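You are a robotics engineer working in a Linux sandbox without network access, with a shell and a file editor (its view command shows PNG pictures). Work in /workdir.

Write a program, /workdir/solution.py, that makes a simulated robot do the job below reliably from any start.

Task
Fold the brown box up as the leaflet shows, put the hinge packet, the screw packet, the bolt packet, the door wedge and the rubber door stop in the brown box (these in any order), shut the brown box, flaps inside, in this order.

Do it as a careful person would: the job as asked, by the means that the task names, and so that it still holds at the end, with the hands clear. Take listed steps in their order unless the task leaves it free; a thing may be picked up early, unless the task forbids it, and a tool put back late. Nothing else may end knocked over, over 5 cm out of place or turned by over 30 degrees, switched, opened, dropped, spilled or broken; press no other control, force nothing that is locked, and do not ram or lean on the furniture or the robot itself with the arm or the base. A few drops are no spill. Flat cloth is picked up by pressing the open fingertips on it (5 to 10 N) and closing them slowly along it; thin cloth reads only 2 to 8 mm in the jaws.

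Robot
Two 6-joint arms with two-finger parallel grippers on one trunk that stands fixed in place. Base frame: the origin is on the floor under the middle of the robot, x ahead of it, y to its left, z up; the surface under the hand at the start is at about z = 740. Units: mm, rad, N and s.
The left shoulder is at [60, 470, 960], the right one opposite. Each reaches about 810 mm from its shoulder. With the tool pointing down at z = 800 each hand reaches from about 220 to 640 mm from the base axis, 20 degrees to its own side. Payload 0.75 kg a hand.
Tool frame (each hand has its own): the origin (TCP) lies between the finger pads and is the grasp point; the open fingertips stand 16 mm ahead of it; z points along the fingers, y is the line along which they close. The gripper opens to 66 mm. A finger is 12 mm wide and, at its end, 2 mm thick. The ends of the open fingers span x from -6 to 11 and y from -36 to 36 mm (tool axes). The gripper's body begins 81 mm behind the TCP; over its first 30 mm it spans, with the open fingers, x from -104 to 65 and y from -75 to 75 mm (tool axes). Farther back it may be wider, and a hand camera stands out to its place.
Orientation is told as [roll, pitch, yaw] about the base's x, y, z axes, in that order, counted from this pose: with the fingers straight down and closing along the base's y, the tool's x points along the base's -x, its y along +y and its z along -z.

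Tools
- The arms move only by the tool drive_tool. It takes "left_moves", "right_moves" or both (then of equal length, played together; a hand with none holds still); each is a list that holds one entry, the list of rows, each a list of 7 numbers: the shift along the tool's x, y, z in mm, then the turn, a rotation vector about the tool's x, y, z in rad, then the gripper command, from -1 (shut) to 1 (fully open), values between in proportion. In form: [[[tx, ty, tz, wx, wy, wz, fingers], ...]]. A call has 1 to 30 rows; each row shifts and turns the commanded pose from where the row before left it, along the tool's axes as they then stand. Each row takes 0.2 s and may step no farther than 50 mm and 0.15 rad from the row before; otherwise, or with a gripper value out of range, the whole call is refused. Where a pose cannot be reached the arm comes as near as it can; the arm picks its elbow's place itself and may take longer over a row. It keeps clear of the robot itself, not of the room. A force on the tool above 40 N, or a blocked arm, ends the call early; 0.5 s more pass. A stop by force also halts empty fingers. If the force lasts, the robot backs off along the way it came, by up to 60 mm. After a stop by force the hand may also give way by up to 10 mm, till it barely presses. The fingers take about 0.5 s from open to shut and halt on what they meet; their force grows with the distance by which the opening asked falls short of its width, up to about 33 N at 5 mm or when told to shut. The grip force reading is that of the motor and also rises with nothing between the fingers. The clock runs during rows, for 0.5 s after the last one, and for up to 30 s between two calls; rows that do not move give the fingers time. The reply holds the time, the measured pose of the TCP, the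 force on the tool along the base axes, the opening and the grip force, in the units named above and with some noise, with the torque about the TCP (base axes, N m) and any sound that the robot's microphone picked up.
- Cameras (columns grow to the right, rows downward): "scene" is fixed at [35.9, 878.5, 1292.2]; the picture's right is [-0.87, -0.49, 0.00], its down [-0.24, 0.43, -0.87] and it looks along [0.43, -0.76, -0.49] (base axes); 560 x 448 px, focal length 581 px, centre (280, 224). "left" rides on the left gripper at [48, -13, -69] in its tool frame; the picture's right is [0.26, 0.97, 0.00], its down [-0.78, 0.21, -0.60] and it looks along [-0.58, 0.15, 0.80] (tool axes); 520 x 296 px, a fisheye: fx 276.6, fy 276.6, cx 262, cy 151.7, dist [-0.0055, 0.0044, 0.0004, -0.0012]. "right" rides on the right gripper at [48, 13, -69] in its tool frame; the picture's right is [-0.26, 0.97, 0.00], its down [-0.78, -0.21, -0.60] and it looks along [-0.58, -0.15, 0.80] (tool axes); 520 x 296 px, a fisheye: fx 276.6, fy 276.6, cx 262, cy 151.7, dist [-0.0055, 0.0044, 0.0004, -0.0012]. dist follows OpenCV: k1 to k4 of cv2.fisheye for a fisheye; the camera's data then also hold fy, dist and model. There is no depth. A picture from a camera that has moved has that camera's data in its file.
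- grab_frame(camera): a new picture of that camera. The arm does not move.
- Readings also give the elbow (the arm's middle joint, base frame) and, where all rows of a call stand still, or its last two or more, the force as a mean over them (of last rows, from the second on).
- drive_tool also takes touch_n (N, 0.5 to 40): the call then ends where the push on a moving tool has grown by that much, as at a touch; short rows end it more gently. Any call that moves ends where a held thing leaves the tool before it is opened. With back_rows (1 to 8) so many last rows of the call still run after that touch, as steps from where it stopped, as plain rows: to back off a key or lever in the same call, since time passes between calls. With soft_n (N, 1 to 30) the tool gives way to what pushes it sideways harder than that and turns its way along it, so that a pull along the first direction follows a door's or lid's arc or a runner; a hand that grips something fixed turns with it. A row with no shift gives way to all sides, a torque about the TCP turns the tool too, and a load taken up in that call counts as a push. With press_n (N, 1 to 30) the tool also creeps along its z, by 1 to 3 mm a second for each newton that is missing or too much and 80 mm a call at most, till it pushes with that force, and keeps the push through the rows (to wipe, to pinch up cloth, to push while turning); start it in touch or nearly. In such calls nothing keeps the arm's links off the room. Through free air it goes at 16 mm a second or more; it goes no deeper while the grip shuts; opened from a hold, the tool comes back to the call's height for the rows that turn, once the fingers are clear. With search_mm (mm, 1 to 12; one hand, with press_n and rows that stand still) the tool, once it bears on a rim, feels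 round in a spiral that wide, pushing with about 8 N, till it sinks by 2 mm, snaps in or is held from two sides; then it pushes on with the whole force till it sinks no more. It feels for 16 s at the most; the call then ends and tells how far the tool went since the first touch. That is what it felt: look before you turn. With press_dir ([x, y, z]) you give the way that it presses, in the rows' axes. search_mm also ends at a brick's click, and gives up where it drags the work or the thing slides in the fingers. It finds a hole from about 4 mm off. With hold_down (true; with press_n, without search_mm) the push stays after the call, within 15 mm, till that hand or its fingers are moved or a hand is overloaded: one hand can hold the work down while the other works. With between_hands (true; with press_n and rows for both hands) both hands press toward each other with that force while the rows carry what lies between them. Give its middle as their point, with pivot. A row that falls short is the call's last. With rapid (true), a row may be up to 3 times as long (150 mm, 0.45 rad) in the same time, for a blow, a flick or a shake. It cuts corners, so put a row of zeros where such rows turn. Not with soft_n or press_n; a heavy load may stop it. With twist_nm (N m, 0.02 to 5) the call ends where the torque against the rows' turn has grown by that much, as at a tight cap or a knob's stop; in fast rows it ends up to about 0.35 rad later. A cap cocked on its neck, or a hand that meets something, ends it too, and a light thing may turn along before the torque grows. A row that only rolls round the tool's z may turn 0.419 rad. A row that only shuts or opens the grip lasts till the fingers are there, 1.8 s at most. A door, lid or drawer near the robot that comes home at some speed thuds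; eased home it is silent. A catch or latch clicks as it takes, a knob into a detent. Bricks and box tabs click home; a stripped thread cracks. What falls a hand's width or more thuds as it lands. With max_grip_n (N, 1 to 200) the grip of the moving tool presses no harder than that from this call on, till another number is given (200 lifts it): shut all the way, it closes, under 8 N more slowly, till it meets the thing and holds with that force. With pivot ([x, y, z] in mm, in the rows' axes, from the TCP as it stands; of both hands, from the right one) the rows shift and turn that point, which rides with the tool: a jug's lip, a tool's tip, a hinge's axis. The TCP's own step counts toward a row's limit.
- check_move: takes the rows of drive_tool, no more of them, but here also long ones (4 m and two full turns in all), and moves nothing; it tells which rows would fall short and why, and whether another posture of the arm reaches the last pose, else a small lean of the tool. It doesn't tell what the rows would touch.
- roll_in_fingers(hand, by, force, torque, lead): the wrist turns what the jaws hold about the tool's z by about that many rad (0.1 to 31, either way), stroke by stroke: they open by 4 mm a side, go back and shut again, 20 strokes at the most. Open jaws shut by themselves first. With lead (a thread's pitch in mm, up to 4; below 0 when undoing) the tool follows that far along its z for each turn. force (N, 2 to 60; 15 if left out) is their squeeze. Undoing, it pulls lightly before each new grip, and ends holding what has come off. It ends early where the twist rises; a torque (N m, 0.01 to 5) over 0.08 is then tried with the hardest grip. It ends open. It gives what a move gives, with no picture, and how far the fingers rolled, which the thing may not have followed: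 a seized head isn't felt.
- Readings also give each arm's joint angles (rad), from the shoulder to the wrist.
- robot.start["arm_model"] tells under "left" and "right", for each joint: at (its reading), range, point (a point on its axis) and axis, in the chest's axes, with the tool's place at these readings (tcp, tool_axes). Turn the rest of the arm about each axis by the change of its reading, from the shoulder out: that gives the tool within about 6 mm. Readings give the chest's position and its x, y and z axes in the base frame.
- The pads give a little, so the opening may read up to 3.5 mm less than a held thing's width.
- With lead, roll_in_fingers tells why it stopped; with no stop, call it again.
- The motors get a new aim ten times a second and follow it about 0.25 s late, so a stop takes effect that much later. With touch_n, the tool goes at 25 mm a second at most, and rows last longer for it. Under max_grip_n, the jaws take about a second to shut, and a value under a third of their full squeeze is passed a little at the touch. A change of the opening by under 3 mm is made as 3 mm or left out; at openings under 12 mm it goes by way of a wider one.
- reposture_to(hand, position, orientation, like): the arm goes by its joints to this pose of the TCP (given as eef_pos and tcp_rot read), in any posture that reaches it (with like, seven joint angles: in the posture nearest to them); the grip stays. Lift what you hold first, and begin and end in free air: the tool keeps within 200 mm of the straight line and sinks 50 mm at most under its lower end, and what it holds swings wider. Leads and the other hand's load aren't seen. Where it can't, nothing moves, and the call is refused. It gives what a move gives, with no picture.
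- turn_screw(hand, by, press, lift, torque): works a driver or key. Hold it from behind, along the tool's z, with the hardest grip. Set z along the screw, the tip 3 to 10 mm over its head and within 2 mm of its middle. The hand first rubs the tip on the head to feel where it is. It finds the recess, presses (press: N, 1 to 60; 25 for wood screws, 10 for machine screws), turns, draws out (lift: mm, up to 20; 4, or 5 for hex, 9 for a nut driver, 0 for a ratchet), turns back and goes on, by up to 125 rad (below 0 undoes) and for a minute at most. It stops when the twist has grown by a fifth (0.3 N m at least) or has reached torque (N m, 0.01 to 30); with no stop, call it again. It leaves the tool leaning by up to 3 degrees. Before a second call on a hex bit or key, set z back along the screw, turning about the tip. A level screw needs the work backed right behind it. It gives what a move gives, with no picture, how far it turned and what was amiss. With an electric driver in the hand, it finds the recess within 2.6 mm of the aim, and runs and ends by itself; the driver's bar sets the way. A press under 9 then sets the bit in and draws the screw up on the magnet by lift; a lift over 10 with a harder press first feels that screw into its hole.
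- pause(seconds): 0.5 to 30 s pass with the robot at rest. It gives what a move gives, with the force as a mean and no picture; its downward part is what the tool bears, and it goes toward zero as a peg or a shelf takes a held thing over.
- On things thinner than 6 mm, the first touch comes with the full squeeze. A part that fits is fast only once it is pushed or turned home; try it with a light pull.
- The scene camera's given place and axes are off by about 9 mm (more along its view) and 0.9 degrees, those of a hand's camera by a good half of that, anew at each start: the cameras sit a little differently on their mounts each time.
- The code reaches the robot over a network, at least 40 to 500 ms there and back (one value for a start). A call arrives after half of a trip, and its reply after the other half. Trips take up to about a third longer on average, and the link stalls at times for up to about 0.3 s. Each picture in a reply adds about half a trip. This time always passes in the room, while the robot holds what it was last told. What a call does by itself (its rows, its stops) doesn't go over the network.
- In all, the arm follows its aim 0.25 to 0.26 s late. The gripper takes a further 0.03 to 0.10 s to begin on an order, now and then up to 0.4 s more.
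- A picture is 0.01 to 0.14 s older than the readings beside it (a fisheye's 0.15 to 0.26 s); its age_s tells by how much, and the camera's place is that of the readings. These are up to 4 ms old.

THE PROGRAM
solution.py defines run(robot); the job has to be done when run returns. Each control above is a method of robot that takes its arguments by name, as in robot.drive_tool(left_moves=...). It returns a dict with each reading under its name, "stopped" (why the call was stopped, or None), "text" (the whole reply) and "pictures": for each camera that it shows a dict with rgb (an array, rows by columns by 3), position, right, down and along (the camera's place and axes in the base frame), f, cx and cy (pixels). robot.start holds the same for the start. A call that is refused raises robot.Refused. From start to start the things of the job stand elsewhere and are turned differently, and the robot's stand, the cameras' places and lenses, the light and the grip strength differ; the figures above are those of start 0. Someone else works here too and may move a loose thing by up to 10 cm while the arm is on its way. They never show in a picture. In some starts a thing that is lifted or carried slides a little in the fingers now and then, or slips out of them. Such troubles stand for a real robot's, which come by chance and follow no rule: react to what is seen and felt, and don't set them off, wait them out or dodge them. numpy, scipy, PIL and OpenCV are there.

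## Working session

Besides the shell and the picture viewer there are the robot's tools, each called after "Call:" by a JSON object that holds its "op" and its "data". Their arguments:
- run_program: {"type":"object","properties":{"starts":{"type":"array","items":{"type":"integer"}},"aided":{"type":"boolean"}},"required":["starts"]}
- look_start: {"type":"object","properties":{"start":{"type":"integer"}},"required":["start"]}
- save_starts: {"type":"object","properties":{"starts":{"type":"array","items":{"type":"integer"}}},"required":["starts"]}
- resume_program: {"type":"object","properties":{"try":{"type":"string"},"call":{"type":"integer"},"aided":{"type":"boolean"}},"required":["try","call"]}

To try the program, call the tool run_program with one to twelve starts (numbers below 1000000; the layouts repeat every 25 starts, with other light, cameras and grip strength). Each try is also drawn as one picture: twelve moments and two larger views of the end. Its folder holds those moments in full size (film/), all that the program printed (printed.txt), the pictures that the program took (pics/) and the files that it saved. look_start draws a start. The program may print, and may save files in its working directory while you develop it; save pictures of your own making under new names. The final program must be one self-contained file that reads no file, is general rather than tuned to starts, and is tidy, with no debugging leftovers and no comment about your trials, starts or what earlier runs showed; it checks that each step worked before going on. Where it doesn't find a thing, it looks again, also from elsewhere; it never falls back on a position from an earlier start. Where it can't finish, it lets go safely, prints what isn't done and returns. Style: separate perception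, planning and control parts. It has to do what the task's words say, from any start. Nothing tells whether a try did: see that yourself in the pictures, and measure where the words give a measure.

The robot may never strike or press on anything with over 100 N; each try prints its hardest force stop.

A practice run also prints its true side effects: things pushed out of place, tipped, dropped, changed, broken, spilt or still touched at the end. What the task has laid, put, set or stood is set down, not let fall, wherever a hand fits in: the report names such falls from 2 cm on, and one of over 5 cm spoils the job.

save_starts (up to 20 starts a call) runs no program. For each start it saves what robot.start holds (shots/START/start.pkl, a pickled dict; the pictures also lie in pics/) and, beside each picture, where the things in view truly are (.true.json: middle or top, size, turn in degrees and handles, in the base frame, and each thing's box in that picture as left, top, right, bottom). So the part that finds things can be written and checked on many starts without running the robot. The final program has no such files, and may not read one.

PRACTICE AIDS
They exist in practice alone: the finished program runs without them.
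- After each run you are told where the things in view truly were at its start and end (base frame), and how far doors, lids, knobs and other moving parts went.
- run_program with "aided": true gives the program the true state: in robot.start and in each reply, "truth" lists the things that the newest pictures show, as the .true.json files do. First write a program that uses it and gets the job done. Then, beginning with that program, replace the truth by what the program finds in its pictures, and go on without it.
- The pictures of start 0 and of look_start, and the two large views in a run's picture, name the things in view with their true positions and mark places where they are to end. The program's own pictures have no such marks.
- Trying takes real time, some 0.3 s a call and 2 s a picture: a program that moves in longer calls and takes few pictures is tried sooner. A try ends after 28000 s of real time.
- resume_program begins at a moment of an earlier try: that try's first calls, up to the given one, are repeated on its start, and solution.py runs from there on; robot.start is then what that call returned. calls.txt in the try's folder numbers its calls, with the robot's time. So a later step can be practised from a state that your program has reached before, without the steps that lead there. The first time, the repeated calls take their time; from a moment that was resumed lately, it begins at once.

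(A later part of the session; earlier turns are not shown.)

```bash
cd /workdir; cat src/e_plan*
```

```text
# ======================================================================================
# Planning
# ======================================================================================

Goal = namedtuple('Goal', 'point axes offset force opening')
Call = namedtuple('Call', 'correction options')
TUCKED = 108                    # the angle at which the flap of the lid passes behind the front wall


def tool_of(goal):
    return Pose(goal.point - goal.axes @ goal.offset, goal.axes)


class Script:
    """Rows for one hand, cut into calls. It begins with a pose that the hand reaches through free air.

    Each row puts the point `offset` of the tool at `point` and has it push with `force`.
    They are given in the script's frame and kept in the base frame.
    """

    def __init__(self, frame, point, axes, opening=OPEN, offset=TIP, force=(0, 0, 0)):
        self.frame, self.steps = frame, []
        self._add(Goal(vec(*point), axes, vec(*offset), vec(*force), opening))

    def _add(self, goal):
        self.last, frame = goal, self.frame
        self.steps.append(goal._replace(point=frame.outward(goal.point), axes=frame.axes @ goal.axes,
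                                        force=frame.axes @ goal.force))

    def to(self, point=None, axes=None, opening=None, force=None, offset=None, pace=1.0, rows=1):
        """A straight move; what is left out stays as it is."""
        old = self.last
        new = Goal(*(was if wanted is None else np.array(wanted, float)
                     for was, wanted in zip(old, (point, axes, offset, force, opening))))
        twist = rotvec_of(old.axes.T @ new.axes)
        length = max(np.linalg.norm(new.point - old.point), np.linalg.norm(new.offset - old.offset))
        count = int(np.ceil(max(rows, length / (35 * pace), np.linalg.norm(twist) / (0.131 * pace),
                                np.linalg.norm(new.force - old.force) / 4) - 0.05))
        for u in np.arange(1, count + 1) / count:
            self._add(Goal(*(a + (b - a) * u for a, b in zip(old, new)))._replace(axes=old.axes @ rotation(twist * u)))
        return self

    def by(self, shift, **how):
        return self.to(self.last.point + shift, **how)

    def grip(self):
        return self.to(opening=0, rows=3).to(rows=2).call()

    def call(self, **options):
        self.steps.append(Call(None, options))
        return self

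    def settle(self):
        """End the call and correct the hand's aim by where it has come to rest, which is in free air."""
        self.steps.append(Call('place', {}))
        return self

    def ease_to(self, point):
        """A move that ends slowly, after which the aim is corrected."""
        way = self.last.point - point
        return self.to(point + unit(way) * min(12, np.linalg.norm(way) / 2)).to(point, rows=3).settle()

    def bear(self, **options):
        """End the call and correct the hand's downward push by the force that it feels."""
        self.steps.append(Call('force', options))
        return self

    @property
    def goals(self):
        return [step for step in self.steps if isinstance(step, Goal)]


# ---- What the arms can reach

GRIPPER_BODY = np.array([(x, y * s, -81.0) for x, y in ((20, 75), (-20, 75), (65, 35), (-104, 30)) for s in (1, -1)])
JOINT_MARGIN = vec(0.05, 0.02, 0.05, 0.08, 0.08, 0.08)


def joint_path(arm, script):
    """The joint angles along a script, or None if the arm cannot follow it."""
    path = []
    for goal in script.goals:
        tool = tool_of(goal)
        q = arm.inverse(tool) - arm.errors[:6]
        x, _, z = tool.outward(GRIPPER_BODY).T
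        off_leaflet = (x < max(595, goal.point[0]) + 0.45 * (z - TABLE)).all()
        if x.min() < arm.trunk + 30:
            sent = arm.joints_for(tool) + arm.give(q, goal.force, goal.axes @ goal.offset)
            x, _, z = arm.forward(sent).outward(GRIPPER_BODY).T
        off_trunk = (x > arm.trunk - 36 * (z > 960)).all()
        smooth = q[4] > 0.17 and (not path or np.abs(q - path[-1]).max() < 0.5)
        if not (arm.stretch(tool) < 588 and off_trunk and off_leaflet and smooth
                and (q > arm.LOWEST + JOINT_MARGIN).all() and (q < arm.HIGHEST - JOINT_MARGIN).all()):
            return None
        path.append(q)


def headroom(obstacle, tip):
    """How high the fingertips have to be here to pass over the obstacle's points."""
    return np.max(obstacle[:, 2] + 22 - 1.5 * np.maximum(0, np.linalg.norm(obstacle[:, :2] - tip[:2], axis=1) - 60))


def choose(arm, write, orientations, both_rolls=True, roll=0.0, then=lambda script: script):
    """The script for the first orientation that the arm can follow, with the wrist rolled nearest to `roll`.

    `then` adds what has to be possible afterwards.
    """
    for axes in orientations:
        paths = [(joint_path(arm, then(write(each))), each) for each in (axes, rolled(axes))[:1 + both_rolls]]
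        efforts = [(np.abs(path[:, 5] - roll).max(), each) for path, each in paths if path is not None]
        if efforts:
            return write(min(efforts, key=lambda pair: pair[0])[1])
    raise OutOfReach(f'the {arm.name} hand cannot reach')


def swung(axes, most, step=4):
    """An orientation, then ever farther swung about the line along which the fingers close."""
    return [turn(axes[:, 1], angle) @ axes for angle in sorted(np.arange(-most, most + 1, step), key=abs)]


def leaned(arm, frame, point, axes, most, step=4):
    """An orientation, then ever more leaning toward the shoulder or away from the trunk."""
    ways = [np.cross(UP, way) @ frame.axes for way in (arm.shoulder - frame.outward(point), X)]
    return [axes] + [turn(way, angle) @ axes for angle in range(step, most + 1, step) for way in ways]


def fingertip(axes, way, opening):
    """The lowest corner of the fingertip that lies toward `way`, in the tool frame."""
    return TIP + (-np.clip(axes[2, 0] * 100, -5, 5), np.sign(axes[:, 1] @ way) * (opening / 2 + 1), 0)


def aim_camera(arm, frame, target, distance, axes):
    sight = axes @ unit((-0.38, 0.15 * arm.side, 1))
    return Script(frame, target - sight * distance + axes @ (TIP - arm.mount.origin), axes).to().call()


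def plan_look(arm, frame, target, axes, distance, roll=0.0, both_rolls=True):
    orientations = leaned(arm, frame, target, axes, 40)
    return choose(arm, lambda each: aim_camera(arm, frame, target, distance, each), orientations, both_rolls, roll)


def plan_calibration(arm, blank, count):
    """Views of the flat blank from many sides and with many rolls of the wrist."""
    random, views = np.random.default_rng(0), []
    for spin in (0, -90, 90, -170, -45, 45, -135, 0, -90, 90)[:count]:
        for _ in range(200):
            axes = turn(X, random.uniform(-35, 35)) @ turn(Y, random.uniform(-35, 35)) @ turn(UP, spin * arm.side) @ DOWN
            target = blank.outward((random.uniform(-70, 70), random.uniform(-110, 240), 0))
            script = aim_camera(arm, BASE, target, random.uniform(220, 330), axes)
            path, (x, _, z) = joint_path(arm, script), script.last.point
            if path is not None and 260 < x < 520 and z > TABLE + 80 and path[0, 4] > 0.35:
                views.append((path[0, 5], script))
                break
    return [script for _, script in sorted(views, key=lambda pair: pair[0])]


# ---- Folding

Flap = namedtuple('Flap', 'hinge outward length')


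def flap_of(name, along):
    """A flap of the lying blank, with the point of its hinge at which it is worked."""
    panel = PANELS[name]
    if name == 'wall top':
        return Flap(vec(along, -132, 0), panel.outward, 49.0)
    hinge = panel.hinge + np.abs(np.cross(panel.outward, UP)) * along
    return Flap(hinge, panel.outward, ((panel.outline - hinge) @ panel.outward).max())


def rest_after(peak):
    """The angle to which a crease springs back."""
    return 0.63 * (peak - 17.5) + 1.3


def reach_of(flap, angle):
    """How far the flap's edge stands out beyond its crease, seen from above."""
    return flap.length * cos(angle) + CARD * sin(angle)


def stand_for(flap, angle):
    """How far behind the crease the inner finger stands, so that the outer one comes down beside the flap."""
    return min(flap.length + 6, OPEN - 5 - reach_of(flap, angle))


def crease_stroke(length, angle, stand, peak):
    """One finger stands on the card behind the crease while the other lifts the flap by its edge and bends it.

    Returns (tilt of the hand, angle of the flap, opening) for the part in which the edge sticks to the finger,
    and for the part in which it slides.
    """
    def state(tilt, bend):
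        if bend <= 90 + tilt:
            return tilt, bend, length * cos(bend - tilt) + CARD * sin(bend - tilt) + stand * cos(tilt) - CARD * sin(tilt)
        return tilt, bend, (CARD + stand * sin(bend) + CARD * cos(bend)) / sin(bend - tilt)

    sticking, sliding = [], []
    for tilt in np.linspace(0, 38, 9):
        bend = tilt + np.degrees(np.arcsin(min(1, sin(angle) + stand / length * sin(tilt))))
        sticking.append(state(tilt, bend))
        if bend - tilt >= 56:
            end = peak if stand > 0.72 * length else min(peak, 132)
            for bend in np.linspace(bend, end, int(max(0, end - bend) / 8) + 2)[1:]:
                tilt = max(tilt, min(38, bend - 65)) if bend < 140 else np.interp(bend, (140, 155, 178), (38, 32, 7))
                sliding.append(state(tilt, bend))
            break
    return sticking, sliding


def add_stroke(script, flap, angle, stand, peak):
    """Go on from a pinch: bend the flap, let go of it and lift the hand."""
    spot, level = script.last.point, script.last.axes
    sticking, sliding = crease_stroke(flap.length, angle, stand, peak)

    def hand(tilt, opening, squeeze=0):
        return dict(axes=turn(np.cross(flap.outward, UP), tilt) @ level, opening=max(0, opening - squeeze),
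                    offset=fingertip(level, -flap.outward, opening))

    for k, (tilt, _, opening) in enumerate(sticking[1:], 1):
        script.to(**hand(tilt, opening, 8), pace=0.65)
        if k in (3, 6, len(sticking) - 1):
            script.bear(max_grip_n=8 if k > 3 else 12 if angle < 12 else 10)
    for tilt, _, opening in sliding:
        script.to(**hand(tilt, opening, 2), pace=0.46, rows=2)
    if sliding:
        script.to(rows=2).call(max_grip_n=18)
    tilt, _, opening = (sticking + sliding)[-1]
    script.to(**hand(tilt, opening + 4), force=-12 * UP)
    for tilt, _, opening in [state for state in sliding[-2::-1] if state[1] > 130]:
        script.to(**hand(tilt, opening + 4), pace=0.6)
    script.to(**hand(min(tilt, 20), OPEN), rows=5).to(**hand(4, OPEN), force=-2 * UP)
    return script.to(spot + UP * 5, force=0 * UP).to(spot + UP * 70).call()


def plan_pinch(arm, frame, flap, angle, peak):
    """Stand one finger behind a crease and close the other on the flap's edge, so that a stroke can follow."""
    stand = stand_for(flap, angle)
    spot, width = flap.hinge - flap.outward * (stand + 1) + UP * 2 * CARD, stand + reach_of(flap, angle)

    def write(axes):
        axes = turn(np.cross(flap.outward, UP), -2.2 if angle < 12 else 0) @ axes
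        script = Script(frame, spot + UP * 60, axes, offset=fingertip(axes, -flap.outward, OPEN))
        script.ease_to(spot + UP * (flap.length * sin(min(angle, 40)) + 9))
        script.to(spot + UP * 6, pace=0.3).to(spot, force=-2 * UP, pace=0.15).to(force=-21 * UP).to().call()
        script.to(opening=width - (14 if angle < 33 else 8), offset=fingertip(axes, -flap.outward, width))
        return script.bear(max_grip_n=12 if angle < 12 else 10)

    return choose(arm, write, swung(tool_axes(-UP, flap.outward), 40),
                  then=lambda script: add_stroke(script, flap, angle, stand, peak))


def plan_hold(arm, frame, y, away, opening=OPEN):
    """Press the card onto the table with a hand that leans away, its camera toward the other hand."""
    spot = vec(0, y, 2 * CARD)
    axes = tool_axes(-UP - away, X)
    axes = axes if axes[:, 0] @ away < 0 else rolled(axes)

    def write(axes):
        script = Script(frame, spot + UP * 90, axes, opening, TIP + X * 4).ease_to(spot + UP * 18)
        return script.to(spot, force=-2 * UP, pace=0.15).to(force=-15 * UP).to().call()

    return choose(arm, write, swung(axes, 16), both_rolls=False)


def plan_overbend(arm, frame, flap, angle):
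    """Sweep a standing wall as far inward as it goes, with the outer finger."""
    hinge, radius, peak = flap.hinge + UP * CARD, 42, 146

    def ray(bend):
        return flap.outward * cos(bend) + UP * sin(bend)

    def contact(bend):
        if bend >= 90:
            return hinge + ray(bend) * radius - ray(bend + 90) * CARD
        return hinge + ray(bend) * flap.length - ray(bend + 90) * CARD - UP * (flap.length - radius)

    def write(axes):
        beside = contact(angle) + flap.outward * 10
        script = Script(frame, beside + UP * 50, axes, offset=fingertip(axes, flap.outward, OPEN - 2))
        script.ease_to(beside + UP * 22).to(beside, pace=0.35).to(contact(angle), pace=0.17)
        for bend in np.linspace(angle, peak, int((peak - angle) / 6) + 2)[1:]:
            script.to(contact(bend), force=ray(bend + 90) * 5.5 * min(1, (bend - angle) / 50))
        script.to(force=-flap.outward * 6 - UP * 14).bear().to(force=-flap.outward * 9 - UP * 22).to().bear()
        script.to(force=-flap.outward * 10 - UP * 26).to(rows=2).call().to(force=ray(peak + 90) * 4, rows=3)
        for bend in np.linspace(peak, 105, 6)[1:]:
            script.to(contact(bend), force=0 * UP)
        return script.to(contact(95) + flap.outward * 12).by(UP * 50).call()

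    return choose(arm, write, swung(tool_axes(-UP, flap.outward), 40))


def plan_ear(arm, box, side, end, peak):
    """Pinch an ear of a standing side, swing it in beyond its place and bring it back."""
    name = sided('back ear' if end > 0 else 'front ear', side)
    hinge = vec(side * (SIDE_X + 32 * cos(box.angles[sided('side', side)])), end * EAR_Y, 33)
    angle = box.angles.get(name, 0)

    def write(axes):
        def at(bend):
            swing = turn(UP, bend * side * end)
            return hinge + swing @ Y * end * 38, swing @ axes

        point, entry = at(angle)
        script = Script(box.pose, point + UP * 60, entry, 40).ease_to(point + UP * 32).to(point, pace=0.4).grip()
        for bend in np.linspace(angle, peak, int((peak - angle) / 7.5) + 2)[1:]:
            script.to(*at(bend))
        script.to(rows=2).call()
        for bend in np.linspace(peak, 88, 12)[1:]:
            script.to(*at(bend))
        return script.to(opening=30, rows=3).by(UP * 60).call()

    return choose(arm, write, leaned(arm, box.pose, hinge, tool_axes(-UP, X), 3, 3))


def front_ray(angle):
    return vec(0, -cos(angle), sin(angle))


def on_inner_wall(wall, folds, radius=44.7):
    """A point of the inner wall when the front wall and the two folds of its top have these angles."""
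    return vec(0, -END_Y, CARD) + WALL * front_ray(wall) + 6.7 * front_ray(wall + folds / 2) + radius * front_ray(wall + folds)


def lock_wall(script, hand):
    """Go on from where the inner wall points down: squeeze it to the front wall and push it into its slots."""
    script.to((0, -63, 9), **hand(0, 20), force=0 * UP, rows=4).to((0, -63, 19), force=4 * UP, rows=3).call()
    script.to((0, -77, 19), opening=0, offset=TIP, force=0 * UP, rows=5).to(rows=2).call(max_grip_n=18)
    script.to((0, -77, 13), force=-26 * UP).to(rows=3).call(max_grip_n=18)
    return script.to((0, -77, 9), force=0 * UP, rows=3).to(opening=OPEN, rows=4).by(UP * 85).call()


def plan_roll(arm, frame, wall, folds):
    """Lift the front wall, roll the inner wall over the ears and lock it.

    A lying wall is lifted by its inner wall. One that has sprung back is pushed up from behind.
    """
    def write(axes):
        def hand(tilt, opening):
            return dict(axes=turn(X, tilt) @ axes, opening=opening, offset=fingertip(axes, Y, opening))

        if wall > 25:
            behind = vec(0, -END_Y - WALL * cos(wall) - 14 + OPEN, 24)
            script = Script(frame, behind + UP * 90, **hand(0, OPEN)).ease_to(behind + UP * 50).to(behind, pace=0.4)
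            script.to((0, -85 + OPEN, 34), force=Y * 5, pace=0.15).call()
            bent = min(folds, 115)
            point = on_inner_wall(90, bent, 48) - UP * 8
            script.to(point, **hand(0, point[1] + 79), force=0 * UP, rows=4).call(max_grip_n=14)
            for bent in np.linspace(bent, 150, 7)[1:]:
                point = on_inner_wall(90, bent, 48) - UP * 6
                script.to(point, **hand(0, point[1] + 77), force=-12 * UP, pace=0.12)
            return lock_wall(script.call(max_grip_n=14), hand)

        start = vec(0, on_inner_wall(0, folds)[1] - 18, 3)
        script = Script(frame, start + UP * 90, **hand(38, 0)).ease_to(start + UP * 20)
        script.to(start, pace=0.17).by(Y * 23, pace=0.17)
        for angle in range(0, 91, 5):
            bent, tilt = folds + np.interp(angle, (0, 10, 90), (10, 22, 25)), np.interp(angle, (15, 70), (38, 0))
            point = (on_inner_wall(angle, bent) - 3 * front_ray(angle + bent + 90)
                     - np.interp(angle, (0, 60, 90), (24, 22, 12.7)) * front_ray(min(angle + bent, 107 - tilt)))
            script.to(np.maximum(point, (-np.inf, -np.inf, 3)), **hand(tilt, np.interp(angle, (50, 85), (0, OPEN))), pace=0.35)
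        script.call()
        for bent in np.linspace(bent, 132, 12)[1:]:
            point = on_inner_wall(92, bent, 32) - 3 * front_ray(182 + bent)
            script.to(point, **hand(0, max(np.interp(bent, (80, 120), (OPEN, 0)), point[1] + 85)), pace=0.23)
        script.to((0, -49, 16), **hand(0, 32), force=-8 * UP, pace=0.12)
        script.to((0, -51, 7), **hand(0, 30), force=-5 * UP, pace=0.12).to(rows=2).call()
        return lock_wall(script, hand)

    return choose(arm, write, swung(tool_axes(-UP, Y), 8))


def plan_seat_tabs(arm, frame):
    """Press on the top of the rolled wall, so that its tabs drop into their slots."""
    top = vec(0, -78, 52)

    def write(axes):
        script = Script(frame, top + UP * 45, axes).ease_to(top + UP * 14).to(top, pace=0.15)
        return script.to(force=-18 * UP).to(rows=2).to(force=0 * UP).by(UP * 45).call()

    return choose(arm, write, swung(tool_axes(-UP, X), 8))


def plan_drag(arm, box, station):
    """Pinch a standing wall and slide the box to a station."""
    goal = box.pose.inverse().then(station)
    count = int(max(np.linalg.norm(goal.origin), abs(goal.yaw) * 3.5) / 15) + 1
    walls = [(flap_of(name, along), box.angles[name]) for along in (0, -45, 45)
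             for name in ('front wall', 'right side', 'left side') if 55 < box.angles.get(name, 0) < 110]
    for wall, angle in walls:
        upward = wall.outward * cos(angle) + UP * sin(angle)
        point = wall.hinge + upward * 27 + (Y * 3.3 if wall.outward[1] else 0)

        def write(axes):
            script = Script(box.pose, point + UP * 65, axes, 44).ease_to(point + UP * 38).to(point, pace=0.4).grip()
            for u in np.arange(1, count + 1) / count:
                step = Pose(goal.origin * u, turn(UP, goal.yaw * u))
                script.to(step.outward(point), step.axes @ axes)
            return script.to(rows=2).to(opening=44, rows=3).by(UP * 65).call()

        try:
            return choose(arm, write, [axes for along in (upward + UP, UP, UP - wall.outward * 0.15)
                                       for axes in swung(tool_axes(-along, wall.outward), 12)])
        except OutOfReach:
            continue
    raise OutOfReach(f'the {arm.name} hand finds no wall to drag the box by')


# ---- The lid

def back_ray(angle):
    return vec(0, cos(angle), sin(angle))


def on_lid(wall, lid, along, above=0.0):
    """A point `along` the lid from its hinge and `above` its inner face's middle plane."""
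    return vec(0, END_Y, CARD) + WALL * back_ray(wall) + along * back_ray(wall + lid) + above * back_ray(wall + lid + 90)


def from_the_front(lean):
    """A hand that reaches in from the front wall's side, its camera on top."""
    axes = tool_axes(back_ray(lean - 90), X)
    return axes if axes[2, 0] > 0 else rolled(axes)


def plan_steady(arm, box, side):
    """Hold the box down by a side wall, clear of the lid's way."""
    point = vec(side * (SIDE_X + 33 * cos(box.angles[sided('side', side)])), -25, 34)

    def write(axes):
        script = Script(box.pose, point + UP * 65, axes, 30).ease_to(point + UP * 35)
        return script.to(point, pace=0.3).grip().to(force=-10 * UP).call()

    return choose(arm, write, swung(from_the_front(45), 12), both_rolls=False)


def plan_break_back_wall(arm, box, side):
    """Pinch a wing of the lying lid and swing lid and back wall up as one."""
    angle, peak = max(0, box.angles.get('back wall', 0)), 65
    across = X * side * (WING_X + 14 * cos(box.angles[sided('lid wing', side)]))

    def write(axes):
        def at(bend):
            return on_lid(bend, 0, 80, 14) + across, turn(X, bend) @ axes

        point, entry = at(angle)
        script = Script(box.pose, point + UP * 80, entry, 36).ease_to(point + UP * 42 - X * side * 5)
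        script.to(point, pace=0.35).grip()
        for bend in np.linspace(angle, peak, 16)[1:]:
            script.to(*at(bend))
        script.to(rows=2).call()
        for bend in np.linspace(peak, 28, 9)[1:]:
            script.to(*at(bend))
        return script.to(opening=40, rows=3).by(-script.last.axes[:, 2] * 70).call()

    axes = turn(Y, -10 * side) @ tool_axes(-back_ray(68), X)
    return choose(arm, write, swung(axes, 8))


def on_lid_outside(total):
    """Where the lid is pushed, when back wall and lid are bent by `total` together."""
    along = np.interp(total, (20, 90, 135), (120, 110, 95))
    return on_lid(min(total, 90), max(0, total - 90), along, -np.interp(total, (15, 30), (9, 3)))


def push_lid(script, start, end, force=2.5):
    """Add the rows that push the lid on from one angle to another."""
    def tilt(total):
        return np.interp(total, (100, 160), (0, 18))

    axes = turn(X, -tilt(start)) @ script.last.axes
    for total in np.linspace(start, end, int(abs(end - start) / 4.5) + 2)[1:]:
        script.to(on_lid_outside(total), turn(X, tilt(total)) @ axes, force=back_ray(total + 90) * force)
    return script


def plan_raise_lid(arm, box, total):
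    """Get behind the lid with shut fingers and push it up."""
    _, y, z = on_lid(box.angles['back wall'], box.angles.get('lid', 0), 115) - Y * END_Y
    start = np.degrees(np.arctan2(z, y))
    behind = on_lid_outside(start) + (0, 60, -20)

    def write(axes):
        script = Script(box.pose, behind * (1, 1, 0) + UP * (z + 110), axes, 0).ease_to(behind)
        return push_lid(script.to(on_lid_outside(start) - UP * 20), start, total, 2)

    return choose(arm, write, [tool_axes(-back_ray(45), Y)])


def on_flap(box, lid, flap, radius):
    """A point on the outside of the lid's flap and the normal into it."""
    wall = box.angles['back wall']
    normal = back_ray(wall + lid + flap + 90)
    return on_lid(wall, lid, LID) + radius * back_ray(wall + lid + flap) - CARD * normal, normal


def plan_tuck(arm, box):
    """Bend the flap of the nearly shut lid in, so that it points behind the front wall."""
    lid, rest = box.angles['lid'], box.angles['lid flap']

    def write(axes):
        point, _ = on_flap(box, lid, rest, 25)
        script = Script(box.pose, point + (0, -45, 25), axes, offset=TIP + X * 5).ease_to(point - Y * 14)
        for flap in np.linspace(rest, TUCKED, 9):
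            point, normal = on_flap(box, lid, flap, 25)
            script.to(point, force=normal * (flap - rest) / 6, pace=0.15)
        return script.to().call()

    return choose(arm, write, swung(from_the_front(35), 8), both_rolls=False)


def follow_flap(script, box, start, end):
    """Add the rows that keep the flap bent in while the lid comes down."""
    count = int((end - start) / 4.5) + 1
    for lid, radius in zip(np.linspace(start, end, count + 1)[1:], np.linspace(25, 20, count + 1)[1:]):
        script.to(on_flap(box, lid, TUCKED - (lid - start) / 2, radius)[0])
    return script


# ---- The fittings

WAYS = np.array([(cos(a), sin(a)) for a in range(0, 360, 5)])


def gap(a, b):
    """The distance between the convex hulls of two sets of points, seen from above; negative if they overlap."""
    return ((b[:, :2] @ WAYS.T).min(0) - (a[:, :2] @ WAYS.T).max(0)).max()


def footprint(box):
    return box.pose.outward(Shape(box.angles).edge_points(slice(None, None, 3)))


Grasp = namedtuple('Grasp', 'point axes width')


def finger_prints(fitting, grasp, opening, height=20):
    """The room that each open finger takes up below a height."""
    return [fitting.pose.outward(grasp.point + np.array(
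        [(x * (6 + 0.22 * up), sign * (opening / 2 + out * (2 + 0.3 * up)), -up)
         for x in (-1, 1) for out in (0, 1) for up in (0, height)]) @ grasp.axes.T) for sign in (1, -1)]


def grasps(fitting):
    """Ways to hold a fitting, in its own frame, the best first."""
    length, width, height = fitting.size
    if fitting.is_round:
        closings = [(turn(UP, angle - fitting.pose.yaw) @ X, width) for angle in range(0, 180, 15)]
    else:
        closings = [(Y, width)] + [(X, length)] * bool(length < 58 and fitting.name in PACKETS)
    point = vec(fitting.stance.hold, 0, max(4.0, height - 18))
    for swing in (0, 5, -5, 10, -10, 15, -15):
        for closing, span in closings:
            yield Grasp(point, turn(closing, swing) @ tool_axes(-UP, closing), span)


def walls_of(box):
    shape = Shape(box.angles)
    return [box.pose.outward(shape.places[name].outward(PANELS[name].outline))
            for name in ('left side', 'right side', 'inner wall', 'left back ear', 'right back ear')]


Transfer = namedtuple('Transfer', 'pick place put_back target width')


def plan_transfer(arm, fitting, targets, obstacles, height):
    """Scripts to pick a fitting up, to set it down in one of the target poses, and to put it back.

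    `height` is how high it arrives over the target. A round thing ends with the fingers closing along the target's y.
    """
    def set_down(grasp, axes, target, height):
        script = Script(target, grasp.point + UP * height, axes, 0).to().settle()
        return script.to(grasp.point + UP * 8, pace=0.3).to(grasp.point, pace=0.12).to().call()

    for grasp in grasps(fitting):
        opening = next((each for each in (OPEN, grasp.width + 16, grasp.width + 8) if each <= OPEN and all(
            gap(finger, obstacle) > 2 for finger in finger_prints(fitting, grasp, each) for obstacle in obstacles)), None)
        if opening is None:
            continue
        spin = turn(UP, fitting.is_round * (90 - np.degrees(np.arctan2(grasp.axes[1, 1], grasp.axes[0, 1]))))
        options = []
        for axes in (grasp.axes, rolled(grasp.axes)):
            pick = Script(fitting.pose, grasp.point + UP * 70, axes, opening).ease_to(grasp.point + UP * 32)
            pick.to(grasp.point, pace=0.3).to().call()
            path = joint_path(arm, pick)
            for target in targets if path is not None else ():
                target = Pose(target.origin, target.axes @ spin)
                place = set_down(grasp, axes, target, TABLE + height - target.origin[2])
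                end = joint_path(arm, place)
                if end is not None:
                    options.append((abs(path[0, 5]) + abs(end[0, 5] - path[0, 5]),
                                    Transfer(pick, place, set_down(grasp, axes, fitting.pose, 40), target, grasp.width)))
        if options:
            return min(options, key=lambda option: option[0])[1]
    raise OutOfReach(f'the {arm.name} hand cannot take the {fitting.name}')


def plan_draw(arm, fitting, shift):
    """Press on a fitting with shut fingers and slide it."""
    top = fitting.pose.outward((fitting.stance.hold * (1.8 if fitting.size[2] < 25 else 0), 0, fitting.size[2]))

    def write(axes):
        script = Script(BASE, top + UP * 60, axes, 0).ease_to(top + UP * 14).to(top, pace=0.15)
        script.to(force=-6 * UP).by(shift, force=-6 * UP + unit(shift) * 2, pace=0.35).to().call()
        return script.to(force=0 * UP).by(UP * 60).call()

    return choose(arm, write, leaned(arm, BASE, top, tool_axes(-UP, np.cross(UP, shift)), 48))
```

```bash
cd /workdir; cat src/f_control*; cat dev/h3.py
```

```text
# ======================================================================================
# Control
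# ======================================================================================

class Blocked(Trouble):
    """A move was stopped by force or fell short."""


class Slipped(Trouble):
    """The carried thing left the fingers."""


class Hand:
    """Plays scripts on one arm, allowing for its misreadings, its give and its friction."""

    FRICTION = vec(3.3, 1.1, 9, 2.8, 2.4, 6.4) / 1000               # rad by which a moving joint trails
    FRICTION_BY_LOAD = vec(0, 1.4, 0, 0, 0, 0) / 1000               # rad / N m
    DROOP = vec(0, -1.9, -3.4, -11.6, -11.7, 0) / 1000              # rad / N m
    FIRST_LEAD = vec(-2, -10, -9, 0, -1.5, 1.7) / 1000

    def __init__(self, rig, name):
        self.rig, self.name, self.arm = rig, name, Arm(name)
        self.carrying = 0.0             # the width of the fitting in the fingers
        self.heading = np.zeros(6)      # which way each joint has last been driven, from -1 to 1
        self.bias = np.zeros(6)         # by how much each joint needs more command than the model says
        self.push_gain = 1.0            # the same for the force, as a factor
        self.lead = np.zeros(6)         # by how much the command is ahead to overcome friction
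        self.goal = Goal(None, None, TIP, None, OPEN)
        self.resync()
        self.command = self.arm.forward(self.joints + self.FIRST_LEAD)

    def reading(self, what):
        return self.rig.reply[f'{self.name}_{what}']

    @property
    def read_pose(self):
        axes = Rotation.from_euler('xyz', self.reading('tcp_rot')).as_matrix() * [-1, 1, -1]
        return Pose(vec(*self.reading('eef_pos')), axes)

    @property
    def joints(self):
        return self.arm.inverse(self.read_pose)

    @property
    def tool(self):
        return self.arm.true_tool(self.joints)

    @property
    def miss(self):
        """How far the hand is off its goal."""
        return self.tool.outward(self.goal.offset) - self.goal.point

    def resync(self):
        """Start afresh from where the hand is."""
        self.queue, self.command = [], self.read_pose
        self.adopt()

    def adopt(self):
        """Take the present pose as the goal."""
        self.goal = self.goal._replace(point=self.tool.outward(self.goal.offset), axes=self.tool.axes, force=np.zeros(3))

    def script(self, frame=BASE):
        """A script that goes on from the present goal."""
        goal = self.goal
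        return Script(frame, frame.inward(goal.point), frame.axes.T @ goal.axes, goal.opening, goal.offset,
                      goal.force @ frame.axes)

    def _queue(self, goal):
        q = self.arm.joints_for(tool_of(goal))
        load = self.arm.gravity(q)
        friction = self.FRICTION + self.FRICTION_BY_LOAD * np.abs(load)
        self.heading = np.clip(self.heading + 4 * (q - self.arm.joints_for(tool_of(self.goal))) / friction, -1, 1)
        self.lead = self.heading * friction * np.interp(-goal.force[2], (4, 12), (0.9, 0.75))
        if not goal.force.any():
            self.push_gain = 1.0
        give = self.arm.give(q, goal.force * (1, 1, self.push_gain), goal.axes @ goal.offset)
        self.queue.append((self.arm.forward(q + give + self.lead + self.DROOP * load + self.bias), goal.opening))
        self.goal = goal

    def insist(self):
        """Queue the present goal once more."""
        self._queue(self.goal)

    def _travel(self, goal):
        """Queue a move along a straight line in the joints, lifted where the fingertips would dip or meet the box."""
        start, end, opening = tool_of(self.goal), tool_of(goal), self.goal.opening
        q0, q1 = self.arm.inverse(start), self.arm.inverse(end)
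        angle = max(np.linalg.norm(rotvec_of(start.axes.T @ end.axes)), np.abs(q1 - q0).max())
        count = int(np.ceil(max(np.linalg.norm(end.origin - start.origin) / 38, angle / 0.13) - 1e-3))
        heights = start.outward(TIP)[2], end.outward(TIP)[2]
        for k in range(count + 1) if count > 1 else ():
            tool = self.arm.forward(q0 + (q1 - q0) * k / count)
            tip = tool.outward(TIP)
            tip[0] = max(tip[0], min(280, start.outward(TIP)[0], end.outward(TIP)[0]))
            height = max(tip[2], np.interp(k, (0, count), heights), headroom(self.rig.obstacle, tip))
            if 0 < k < count or height > tip[2] + 8:
                self._queue(Goal(vec(*tip[:2], height), tool.axes, TIP, np.zeros(3),
                                 np.interp(k, (0, min(count, 4)), (opening, goal.opening))))
        if count or opening != goal.opening:
            self._queue(goal)

    def prepare(self, script):
        """Queue a script that has no calls of its own."""
        self._travel(script.steps[0])
        for goal in script.goals[1:]:
            self._queue(goal)

    def play(self, script):
        self._travel(script.steps[0])
        for step in script.steps[1:]:
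            if isinstance(step, Goal):
                self._queue(step)
            else:
                self.rig.run(**step.options)
                if step.correction == 'place':
                    self.settle()
                elif step.correction == 'force':
                    self.bear()
        self.rig.run()

    def settle(self):
        """Correct the aim by where the hand has come to rest."""
        for attempt in range(4):
            q = self.joints
            lacking = self.arm.joints_for(tool_of(self.goal)) - q
            self.bias += lacking * np.where(lacking * self.heading > 0, 0.8, 0.4) * (np.abs(self.heading) > 0.7)
            if np.linalg.norm(self.miss) < 3 + attempt / 2 or attempt == 3:
                return
            matters = np.abs(lacking) * np.linalg.norm(self.arm.jacobian(q)[:3], axis=0) > 1.2
            self.heading[matters] = np.where(lacking * self.heading > 0, 1, 0.8)[matters] * np.sign(lacking[matters])
            self.insist()
            self.rig.run()

    def bear(self):
        """Correct the downward push by the force that the hand feels, less what its own friction takes."""
        friction = np.linalg.solve(self.arm.jacobian(self.joints).T, self.arm.STIFFNESS * self.lead * 1000)
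        wanted, felt = -self.goal.force[2], self.reading('contact_force')[2] + np.clip(friction[2], -7, 7)
        self.push_gain = np.clip(self.push_gain + 0.8 * np.clip(wanted - felt, -8, 8) / wanted, 0.5, 1.6)

    def rows(self, waypoints):
        """Rows of drive_tool that lead from the commanded pose through the waypoints."""
        rows, at = [], self.command
        for pose, opening in waypoints:
            step = at.inverse().then(pose)
            rows.append([*map(float, step.origin), *map(float, rotvec_of(step.axes)),
                         float(np.clip(opening / 33 - 1, -1, 1))])
            at = pose
        return rows

    def view(self):
        picture = self.rig.hear(self.rig.robot.grab_frame(camera=self.name))['pictures'][self.name]
        return View(picture, self.arm, self.reading('width'))


class Rig:
    """Both hands and the link to the robot."""

    def __init__(self, robot):
        self.robot, self.reply = robot, robot.start
        self.clicks = 0
        self.obstacle = np.zeros((1, 3))        # points of the box, which travelling hands keep above
        self.left, self.right = self.hands = Hand(self, 'left'), Hand(self, 'right')
        for hand in self.hands:
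            hand.arm.mount = hand.read_pose.inverse().then(stated_camera(robot.start['pictures'][hand.name]))

    @staticmethod
    def _within_row_limits(hands):
        """The hands' queues, of one length, split where a step is too long for one row."""
        length = max(len(hand.queue) for hand in hands)
        paths = [[] for _ in hands]
        for k in range(length):
            ends = [hand.queue[min(k, len(hand.queue) - 1)] for hand in hands]
            starts = [path[-1][0] if path else hand.command for hand, path in zip(hands, paths)]
            steps = [(end.origin - start.origin, rotvec_of(start.axes.T @ end.axes))
                     for start, (end, _) in zip(starts, ends)]
            parts = int(max(max(np.linalg.norm(shift) / 49, np.linalg.norm(twist) / 0.148) for shift, twist in steps)) + 1
            for path, start, (shift, twist), (_, opening) in zip(paths, starts, steps, ends):
                path += [(Pose(start.origin + shift * u, start.axes @ rotation(twist * u)), opening)
                         for u in np.arange(1, parts + 1) / parts]
        return paths

    def hear(self, reply):
        self.clicks += str(reply.get('heard', '')).count('click')
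        return reply

    def run(self, max_grip_n=200, **options):
        """Play what the hands have queued."""
        while hands := [hand for hand in self.hands if hand.queue]:
            paths = self._within_row_limits(hands)
            moves = {f'{hand.name}_moves': [hand.rows(path[:30])] for hand, path in zip(hands, paths)}
            self.reply = self.hear(self.robot.drive_tool(**moves, max_grip_n=max_grip_n, **options))
            if self.reply['stopped']:
                self._after_stop(dict(zip(hands, paths)))
                continue
            for hand, path in zip(hands, paths):
                hand.command, hand.queue = path[:30][-1][0], path[30:]
            for hand in hands:
                self._check_reach(hand)

    def _after_stop(self, paths):
        """A stop sets both commands to where the hands are. Go on if it was only card that slid from the fingers."""
        stop = self.reply['stopped']
        slid = 'left the tool' in stop
        lost = any(hand.reading('width') < hand.carrying - 9 for hand in paths)
        if lost or not slid:
            for hand in self.hands:
                hand.resync()
            raise (Slipped if lost else Blocked)(stop)
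        done = int(re.search(r'row (\d+)', stop).group(1))
        for hand in self.hands:
            hand.command = hand.read_pose
            if hand in paths:
                hand.queue = paths[hand][min(done, len(paths[hand]) - 1):]
            else:
                hand.insist()

    def _check_reach(self, hand):
        """Keep farther off the robot's body from now on if that was in the way; give up if the hand fell far short."""
        for note in (text for key, text in self.reply.items() if key.startswith(hand.name) and 'out of reach' in key):
            if 'body' in note:
                hand.arm.trunk += 4
            if max(map(float, re.findall(r'short by ([\d.]+) mm', note)), default=99) > 8:
                hand.resync()
                raise Blocked(f'the {hand.name} hand fell short in {note}')

    def together(self, scripts):
        """Play a script for each hand at the same time."""
        for hand, script in scripts.items():
            hand.prepare(script)
        self.run()


# ---------------- dev harness
import pickle as _pk, base64 as _b64, time as _time, traceback as _tb, zlib as _zl
np.set_printoptions(precision=1,suppress=True,linewidth=200)
_S=dict(n=0,log=[],states={},T={},last=None,rows=0)
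_OUT=open('out.txt','w',buffering=1); import builtins as _bi
def print(*a): _bi.print(*a,file=_OUT)
def _short(n): return ''.join(w[0] for w in n.split()).replace('lf','fl') if ' ' in n else n
def _truebox(things):
    A=[];B=[];ang={};yaw=None
    for t in things:
        n=t['name'].replace('brown box ','')
        if t['name']=='brown box': A.append((0,0));B.append(t['centre'][:2]); yaw=t['yaw']; tilt=t['tilt']
        if n in PANELS and 'now' in t: ang[n]=t['now']
    return (Pose.on_table(*B[0],yaw) if B else None),ang
class _Robot:
    def __init__(s,r): s.r=r; s.start=r.start; s.Refused=r.Refused
    def drive_tool(s,**k):
        r=s.r.drive_tool(**k); _S['n']+=1; _S['rows']+=len((k.get('left_moves') or k['right_moves'])[0]); _S['t']=r['t']
        if r['stopped'] or r.get('heard'): print('   !',_S['n'],str(r['stopped'])[:110],r.get('heard'))
        if r.get('truth'): _S['truth']=r['truth']
        _S['log'].append(('d',_S['n'],{**{a:b for a,b in r.items() if a not in('pictures','text','truth')},'opt':{a:b for a,b in k.items() if 'moves' not in a},'st':{h.name:(tuple(h.goal),h.heading.copy(),h.bias.copy(),h.push_gain,h.arm.errors.copy()) for h in _S['job'].rig.hands if h.name+'_moves' in k}}))
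        if _S.get('k') in SPY:
            T=s.r.grab_frame(camera='scene').get('truth') or []; _S['n']+=1; b=[t for t in T if t['name']=='brown box']
            _S['log'].append(('s',_S['n'],' '.join(['%.0f,%.0f,%.0f y%.0f t%.0f'%(*t['centre'],t['yaw'],t['tilt']) for t in b]+['%s%.0f'%(_short(t['name'][10:]),t['now']) for t in T if 'now' in t and t['name'][10:] in SPY[_S['k']]])))
        return r
    def grab_frame(s,**k):
        r=s.r.grab_frame(**k); _S['n']+=1; _S['truth']=r.get('truth') or []; return r
    def __getattr__(s,a):
        _S['n']+=1; return getattr(s.r,a)
_loc=locate_box
def locate_box(view,box,doubts,shift):
    t=_time.process_time(); f=_loc(view,box,doubts,shift); D=doubts; doubts={h for o in doubts for h in o[0]}; tb,ang=_truebox(_S['truth']); e=''
    if tb: d=tb.origin[:2]-f.box.pose.origin[:2]; e='d%s %.0f'%(d.round(),wrap(tb.yaw-f.box.pose.yaw))
    A=' '.join('%s%s %.0f/%s'%('*'*(n in doubts),_short(n),f.box.angles.get(n,0),'%.0f'%ang[n] if n in ang else '?') for n in NAMES if n in doubts or (n in ang and abs(ang[n]-f.box.angles.get(n,0))>3.5))
    print(_S['n'],view.arm.name[0],'%.0f,%.0f,%.0f'%(*f.box.pose.origin[:2],f.box.pose.yaw),e,'s%.2f/%d'%(f.support,f.count),A)
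    _S['log'].append(('l',_S['n'],dict(pic=view.lens,arm=view.arm.name,errors=view.arm.errors.copy(),mount=tuple(view.arm.mount),box=(tuple(box.pose),box.angles),doubts=D,w=view.opening,shift=shift,truth=_S['truth'],fit=(tuple(f.box.pose),f.box.angles))))
    if CHEAT and tb:
        bad={n:ang[n] for n in ang if abs(ang[n]-f.box.angles.get(n,0))>7}
        if bad: f=f._replace(box=Box(f.box.pose,{**f.box.angles,**bad}))
        if np.linalg.norm(d)>14: f=f._replace(box=Box(tb,f.box.angles))
        f=f._replace(support=1,count=99)
    return f
_ff=find_fitting
def find_fitting(view,name,floor=TABLE):
    f=_ff(view,name,floor); T={t['name']:t for t in _S['truth']}.get(name)
    if f: print(_S['n'],name[:6],'%.0f,%.0f,%.0f'%(*f.pose.origin[:2],f.pose.yaw),*((T['centre'][:2]-f.pose.origin[:2],round((T['yaw']-f.pose.yaw+90)%180-90)) if T else ()),'' if f.stance is STANCES[name][0] else 'SIDE',round(DEBUG[-1],2))
    _S['log'].append(('f',_S['n'],dict(pic=view.lens,arm=view.arm.name,errors=view.arm.errors.copy(),mount=tuple(view.arm.mount),name=name,floor=floor,truth=_S['truth'])))
    return f
def _plain(x):
    if isinstance(x,Fitting): return ('F',x.name,[s is x.stance for s in STANCES[x.name]].index(True),tuple(x.pose))
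    return x
def _dump(job):
    return _pk.dumps(dict(box=job.box and (tuple(job.box.pose),job.box.angles),near=job.near,holder=job.holder and job.holder.name,fit={k:_plain(v) for k,v in job.fittings.items()},packed={k:_plain(v) for k,v in job.packed.items()},clicks=job.rig.clicks,
      reply={k:v for k,v in job.rig.reply.items() if k not in('pictures','truth')},
      hands={h.name:(h.arm.errors,tuple(h.arm.mount),tuple(h.command),tuple(h.goal),(h.heading,h.bias,h.push_gain)) for h in job.rig.hands}))
def _load(robot,b):
    d=_pk.loads(b); robot.start={**robot.start,**d['reply']}
    class R: start={**robot.start,'pictures':{h:dict(position=[0,0,0],right=X,down=Y,along=UP) for h in('left','right')}}
    job=Job(R); job.rig.robot=robot
    job.box=Box(Pose(*d['box'][0]),d['box'][1]); job.near=d['near']; job.holder=d['holder'] and getattr(job.rig,d['holder']); job.packed={k:Fitting(k,STANCES[k][v[2]],Pose(*v[3])) for k,v in dict(d['packed']).items()}; job.rig.clicks=d['clicks']
    job.fittings={k:Fitting(k,STANCES[k][v[2]],Pose(*v[3])) for k,v in d['fit'].items()}
    for h in job.rig.hands:
        e,m,c,g,l=d['hands'][h.name]; h.arm.errors=e; h.arm.mount=Pose(*m); h.command=Pose(*c); h.goal=Goal(*g); h.heading,h.bias,h.push_gain=l
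    return job
_look=Job.look
def _look2(job,*a,**k):
    _look(job,*a,**k); _S['states'][1000+_S['n']]=(_S['n'],_dump(job),_S['k'])
Job.look=_look2
def run(robot):
    robot=_Robot(robot); t0=_time.time(); print('start',_time.strftime('%H:%M:%S'))
    if STATE: job=_load(robot,_b64.b64decode(STATE[2])); k0=STATE[0]; _S['n']=STATE[1]
    else: job=Job(robot); k0=0
    _S['job']=job; vary(job,robot)
    try:
        for k,(name,step) in list(enumerate(job.steps()))[k0:UPTO]:
            _S['k']=k; _S['states'][k]=(_S['n'],_dump(job),k); print('==',k,name,'call',_S['n'],'t',_S.get('t'),'real',round(_time.time()-t0),'cpu',round(_time.process_time()))
            if k not in SKIP: step()
        _S['states'][k+1]=(_S['n'],_dump(job),k+1)
        job.recover()
        print('== end call',_S['n'],'t',_S.get('t'),'real',round(_time.time()-t0),'cpu',round(_time.process_time()),'rows',_S['rows'])
    except Exception as e:
        print('FAILED',_S['n'],repr(e)); print(''.join(_tb.format_tb(e.__traceback__)[-3:]) if not isinstance(e,Trouble) else '')
        for c in ('scene','left','right'): robot.grab_frame(camera=c)
    _pk.dump((_S['log'],_S['states']),open('log.pkl','wb'))
    _OUT.close()
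def vary(job,robot): pass
SPY={}; LID=('back wall','lid','lid flap','left lid wing','right lid wing'); WALLS=('front wall','wall top','inner wall')
```

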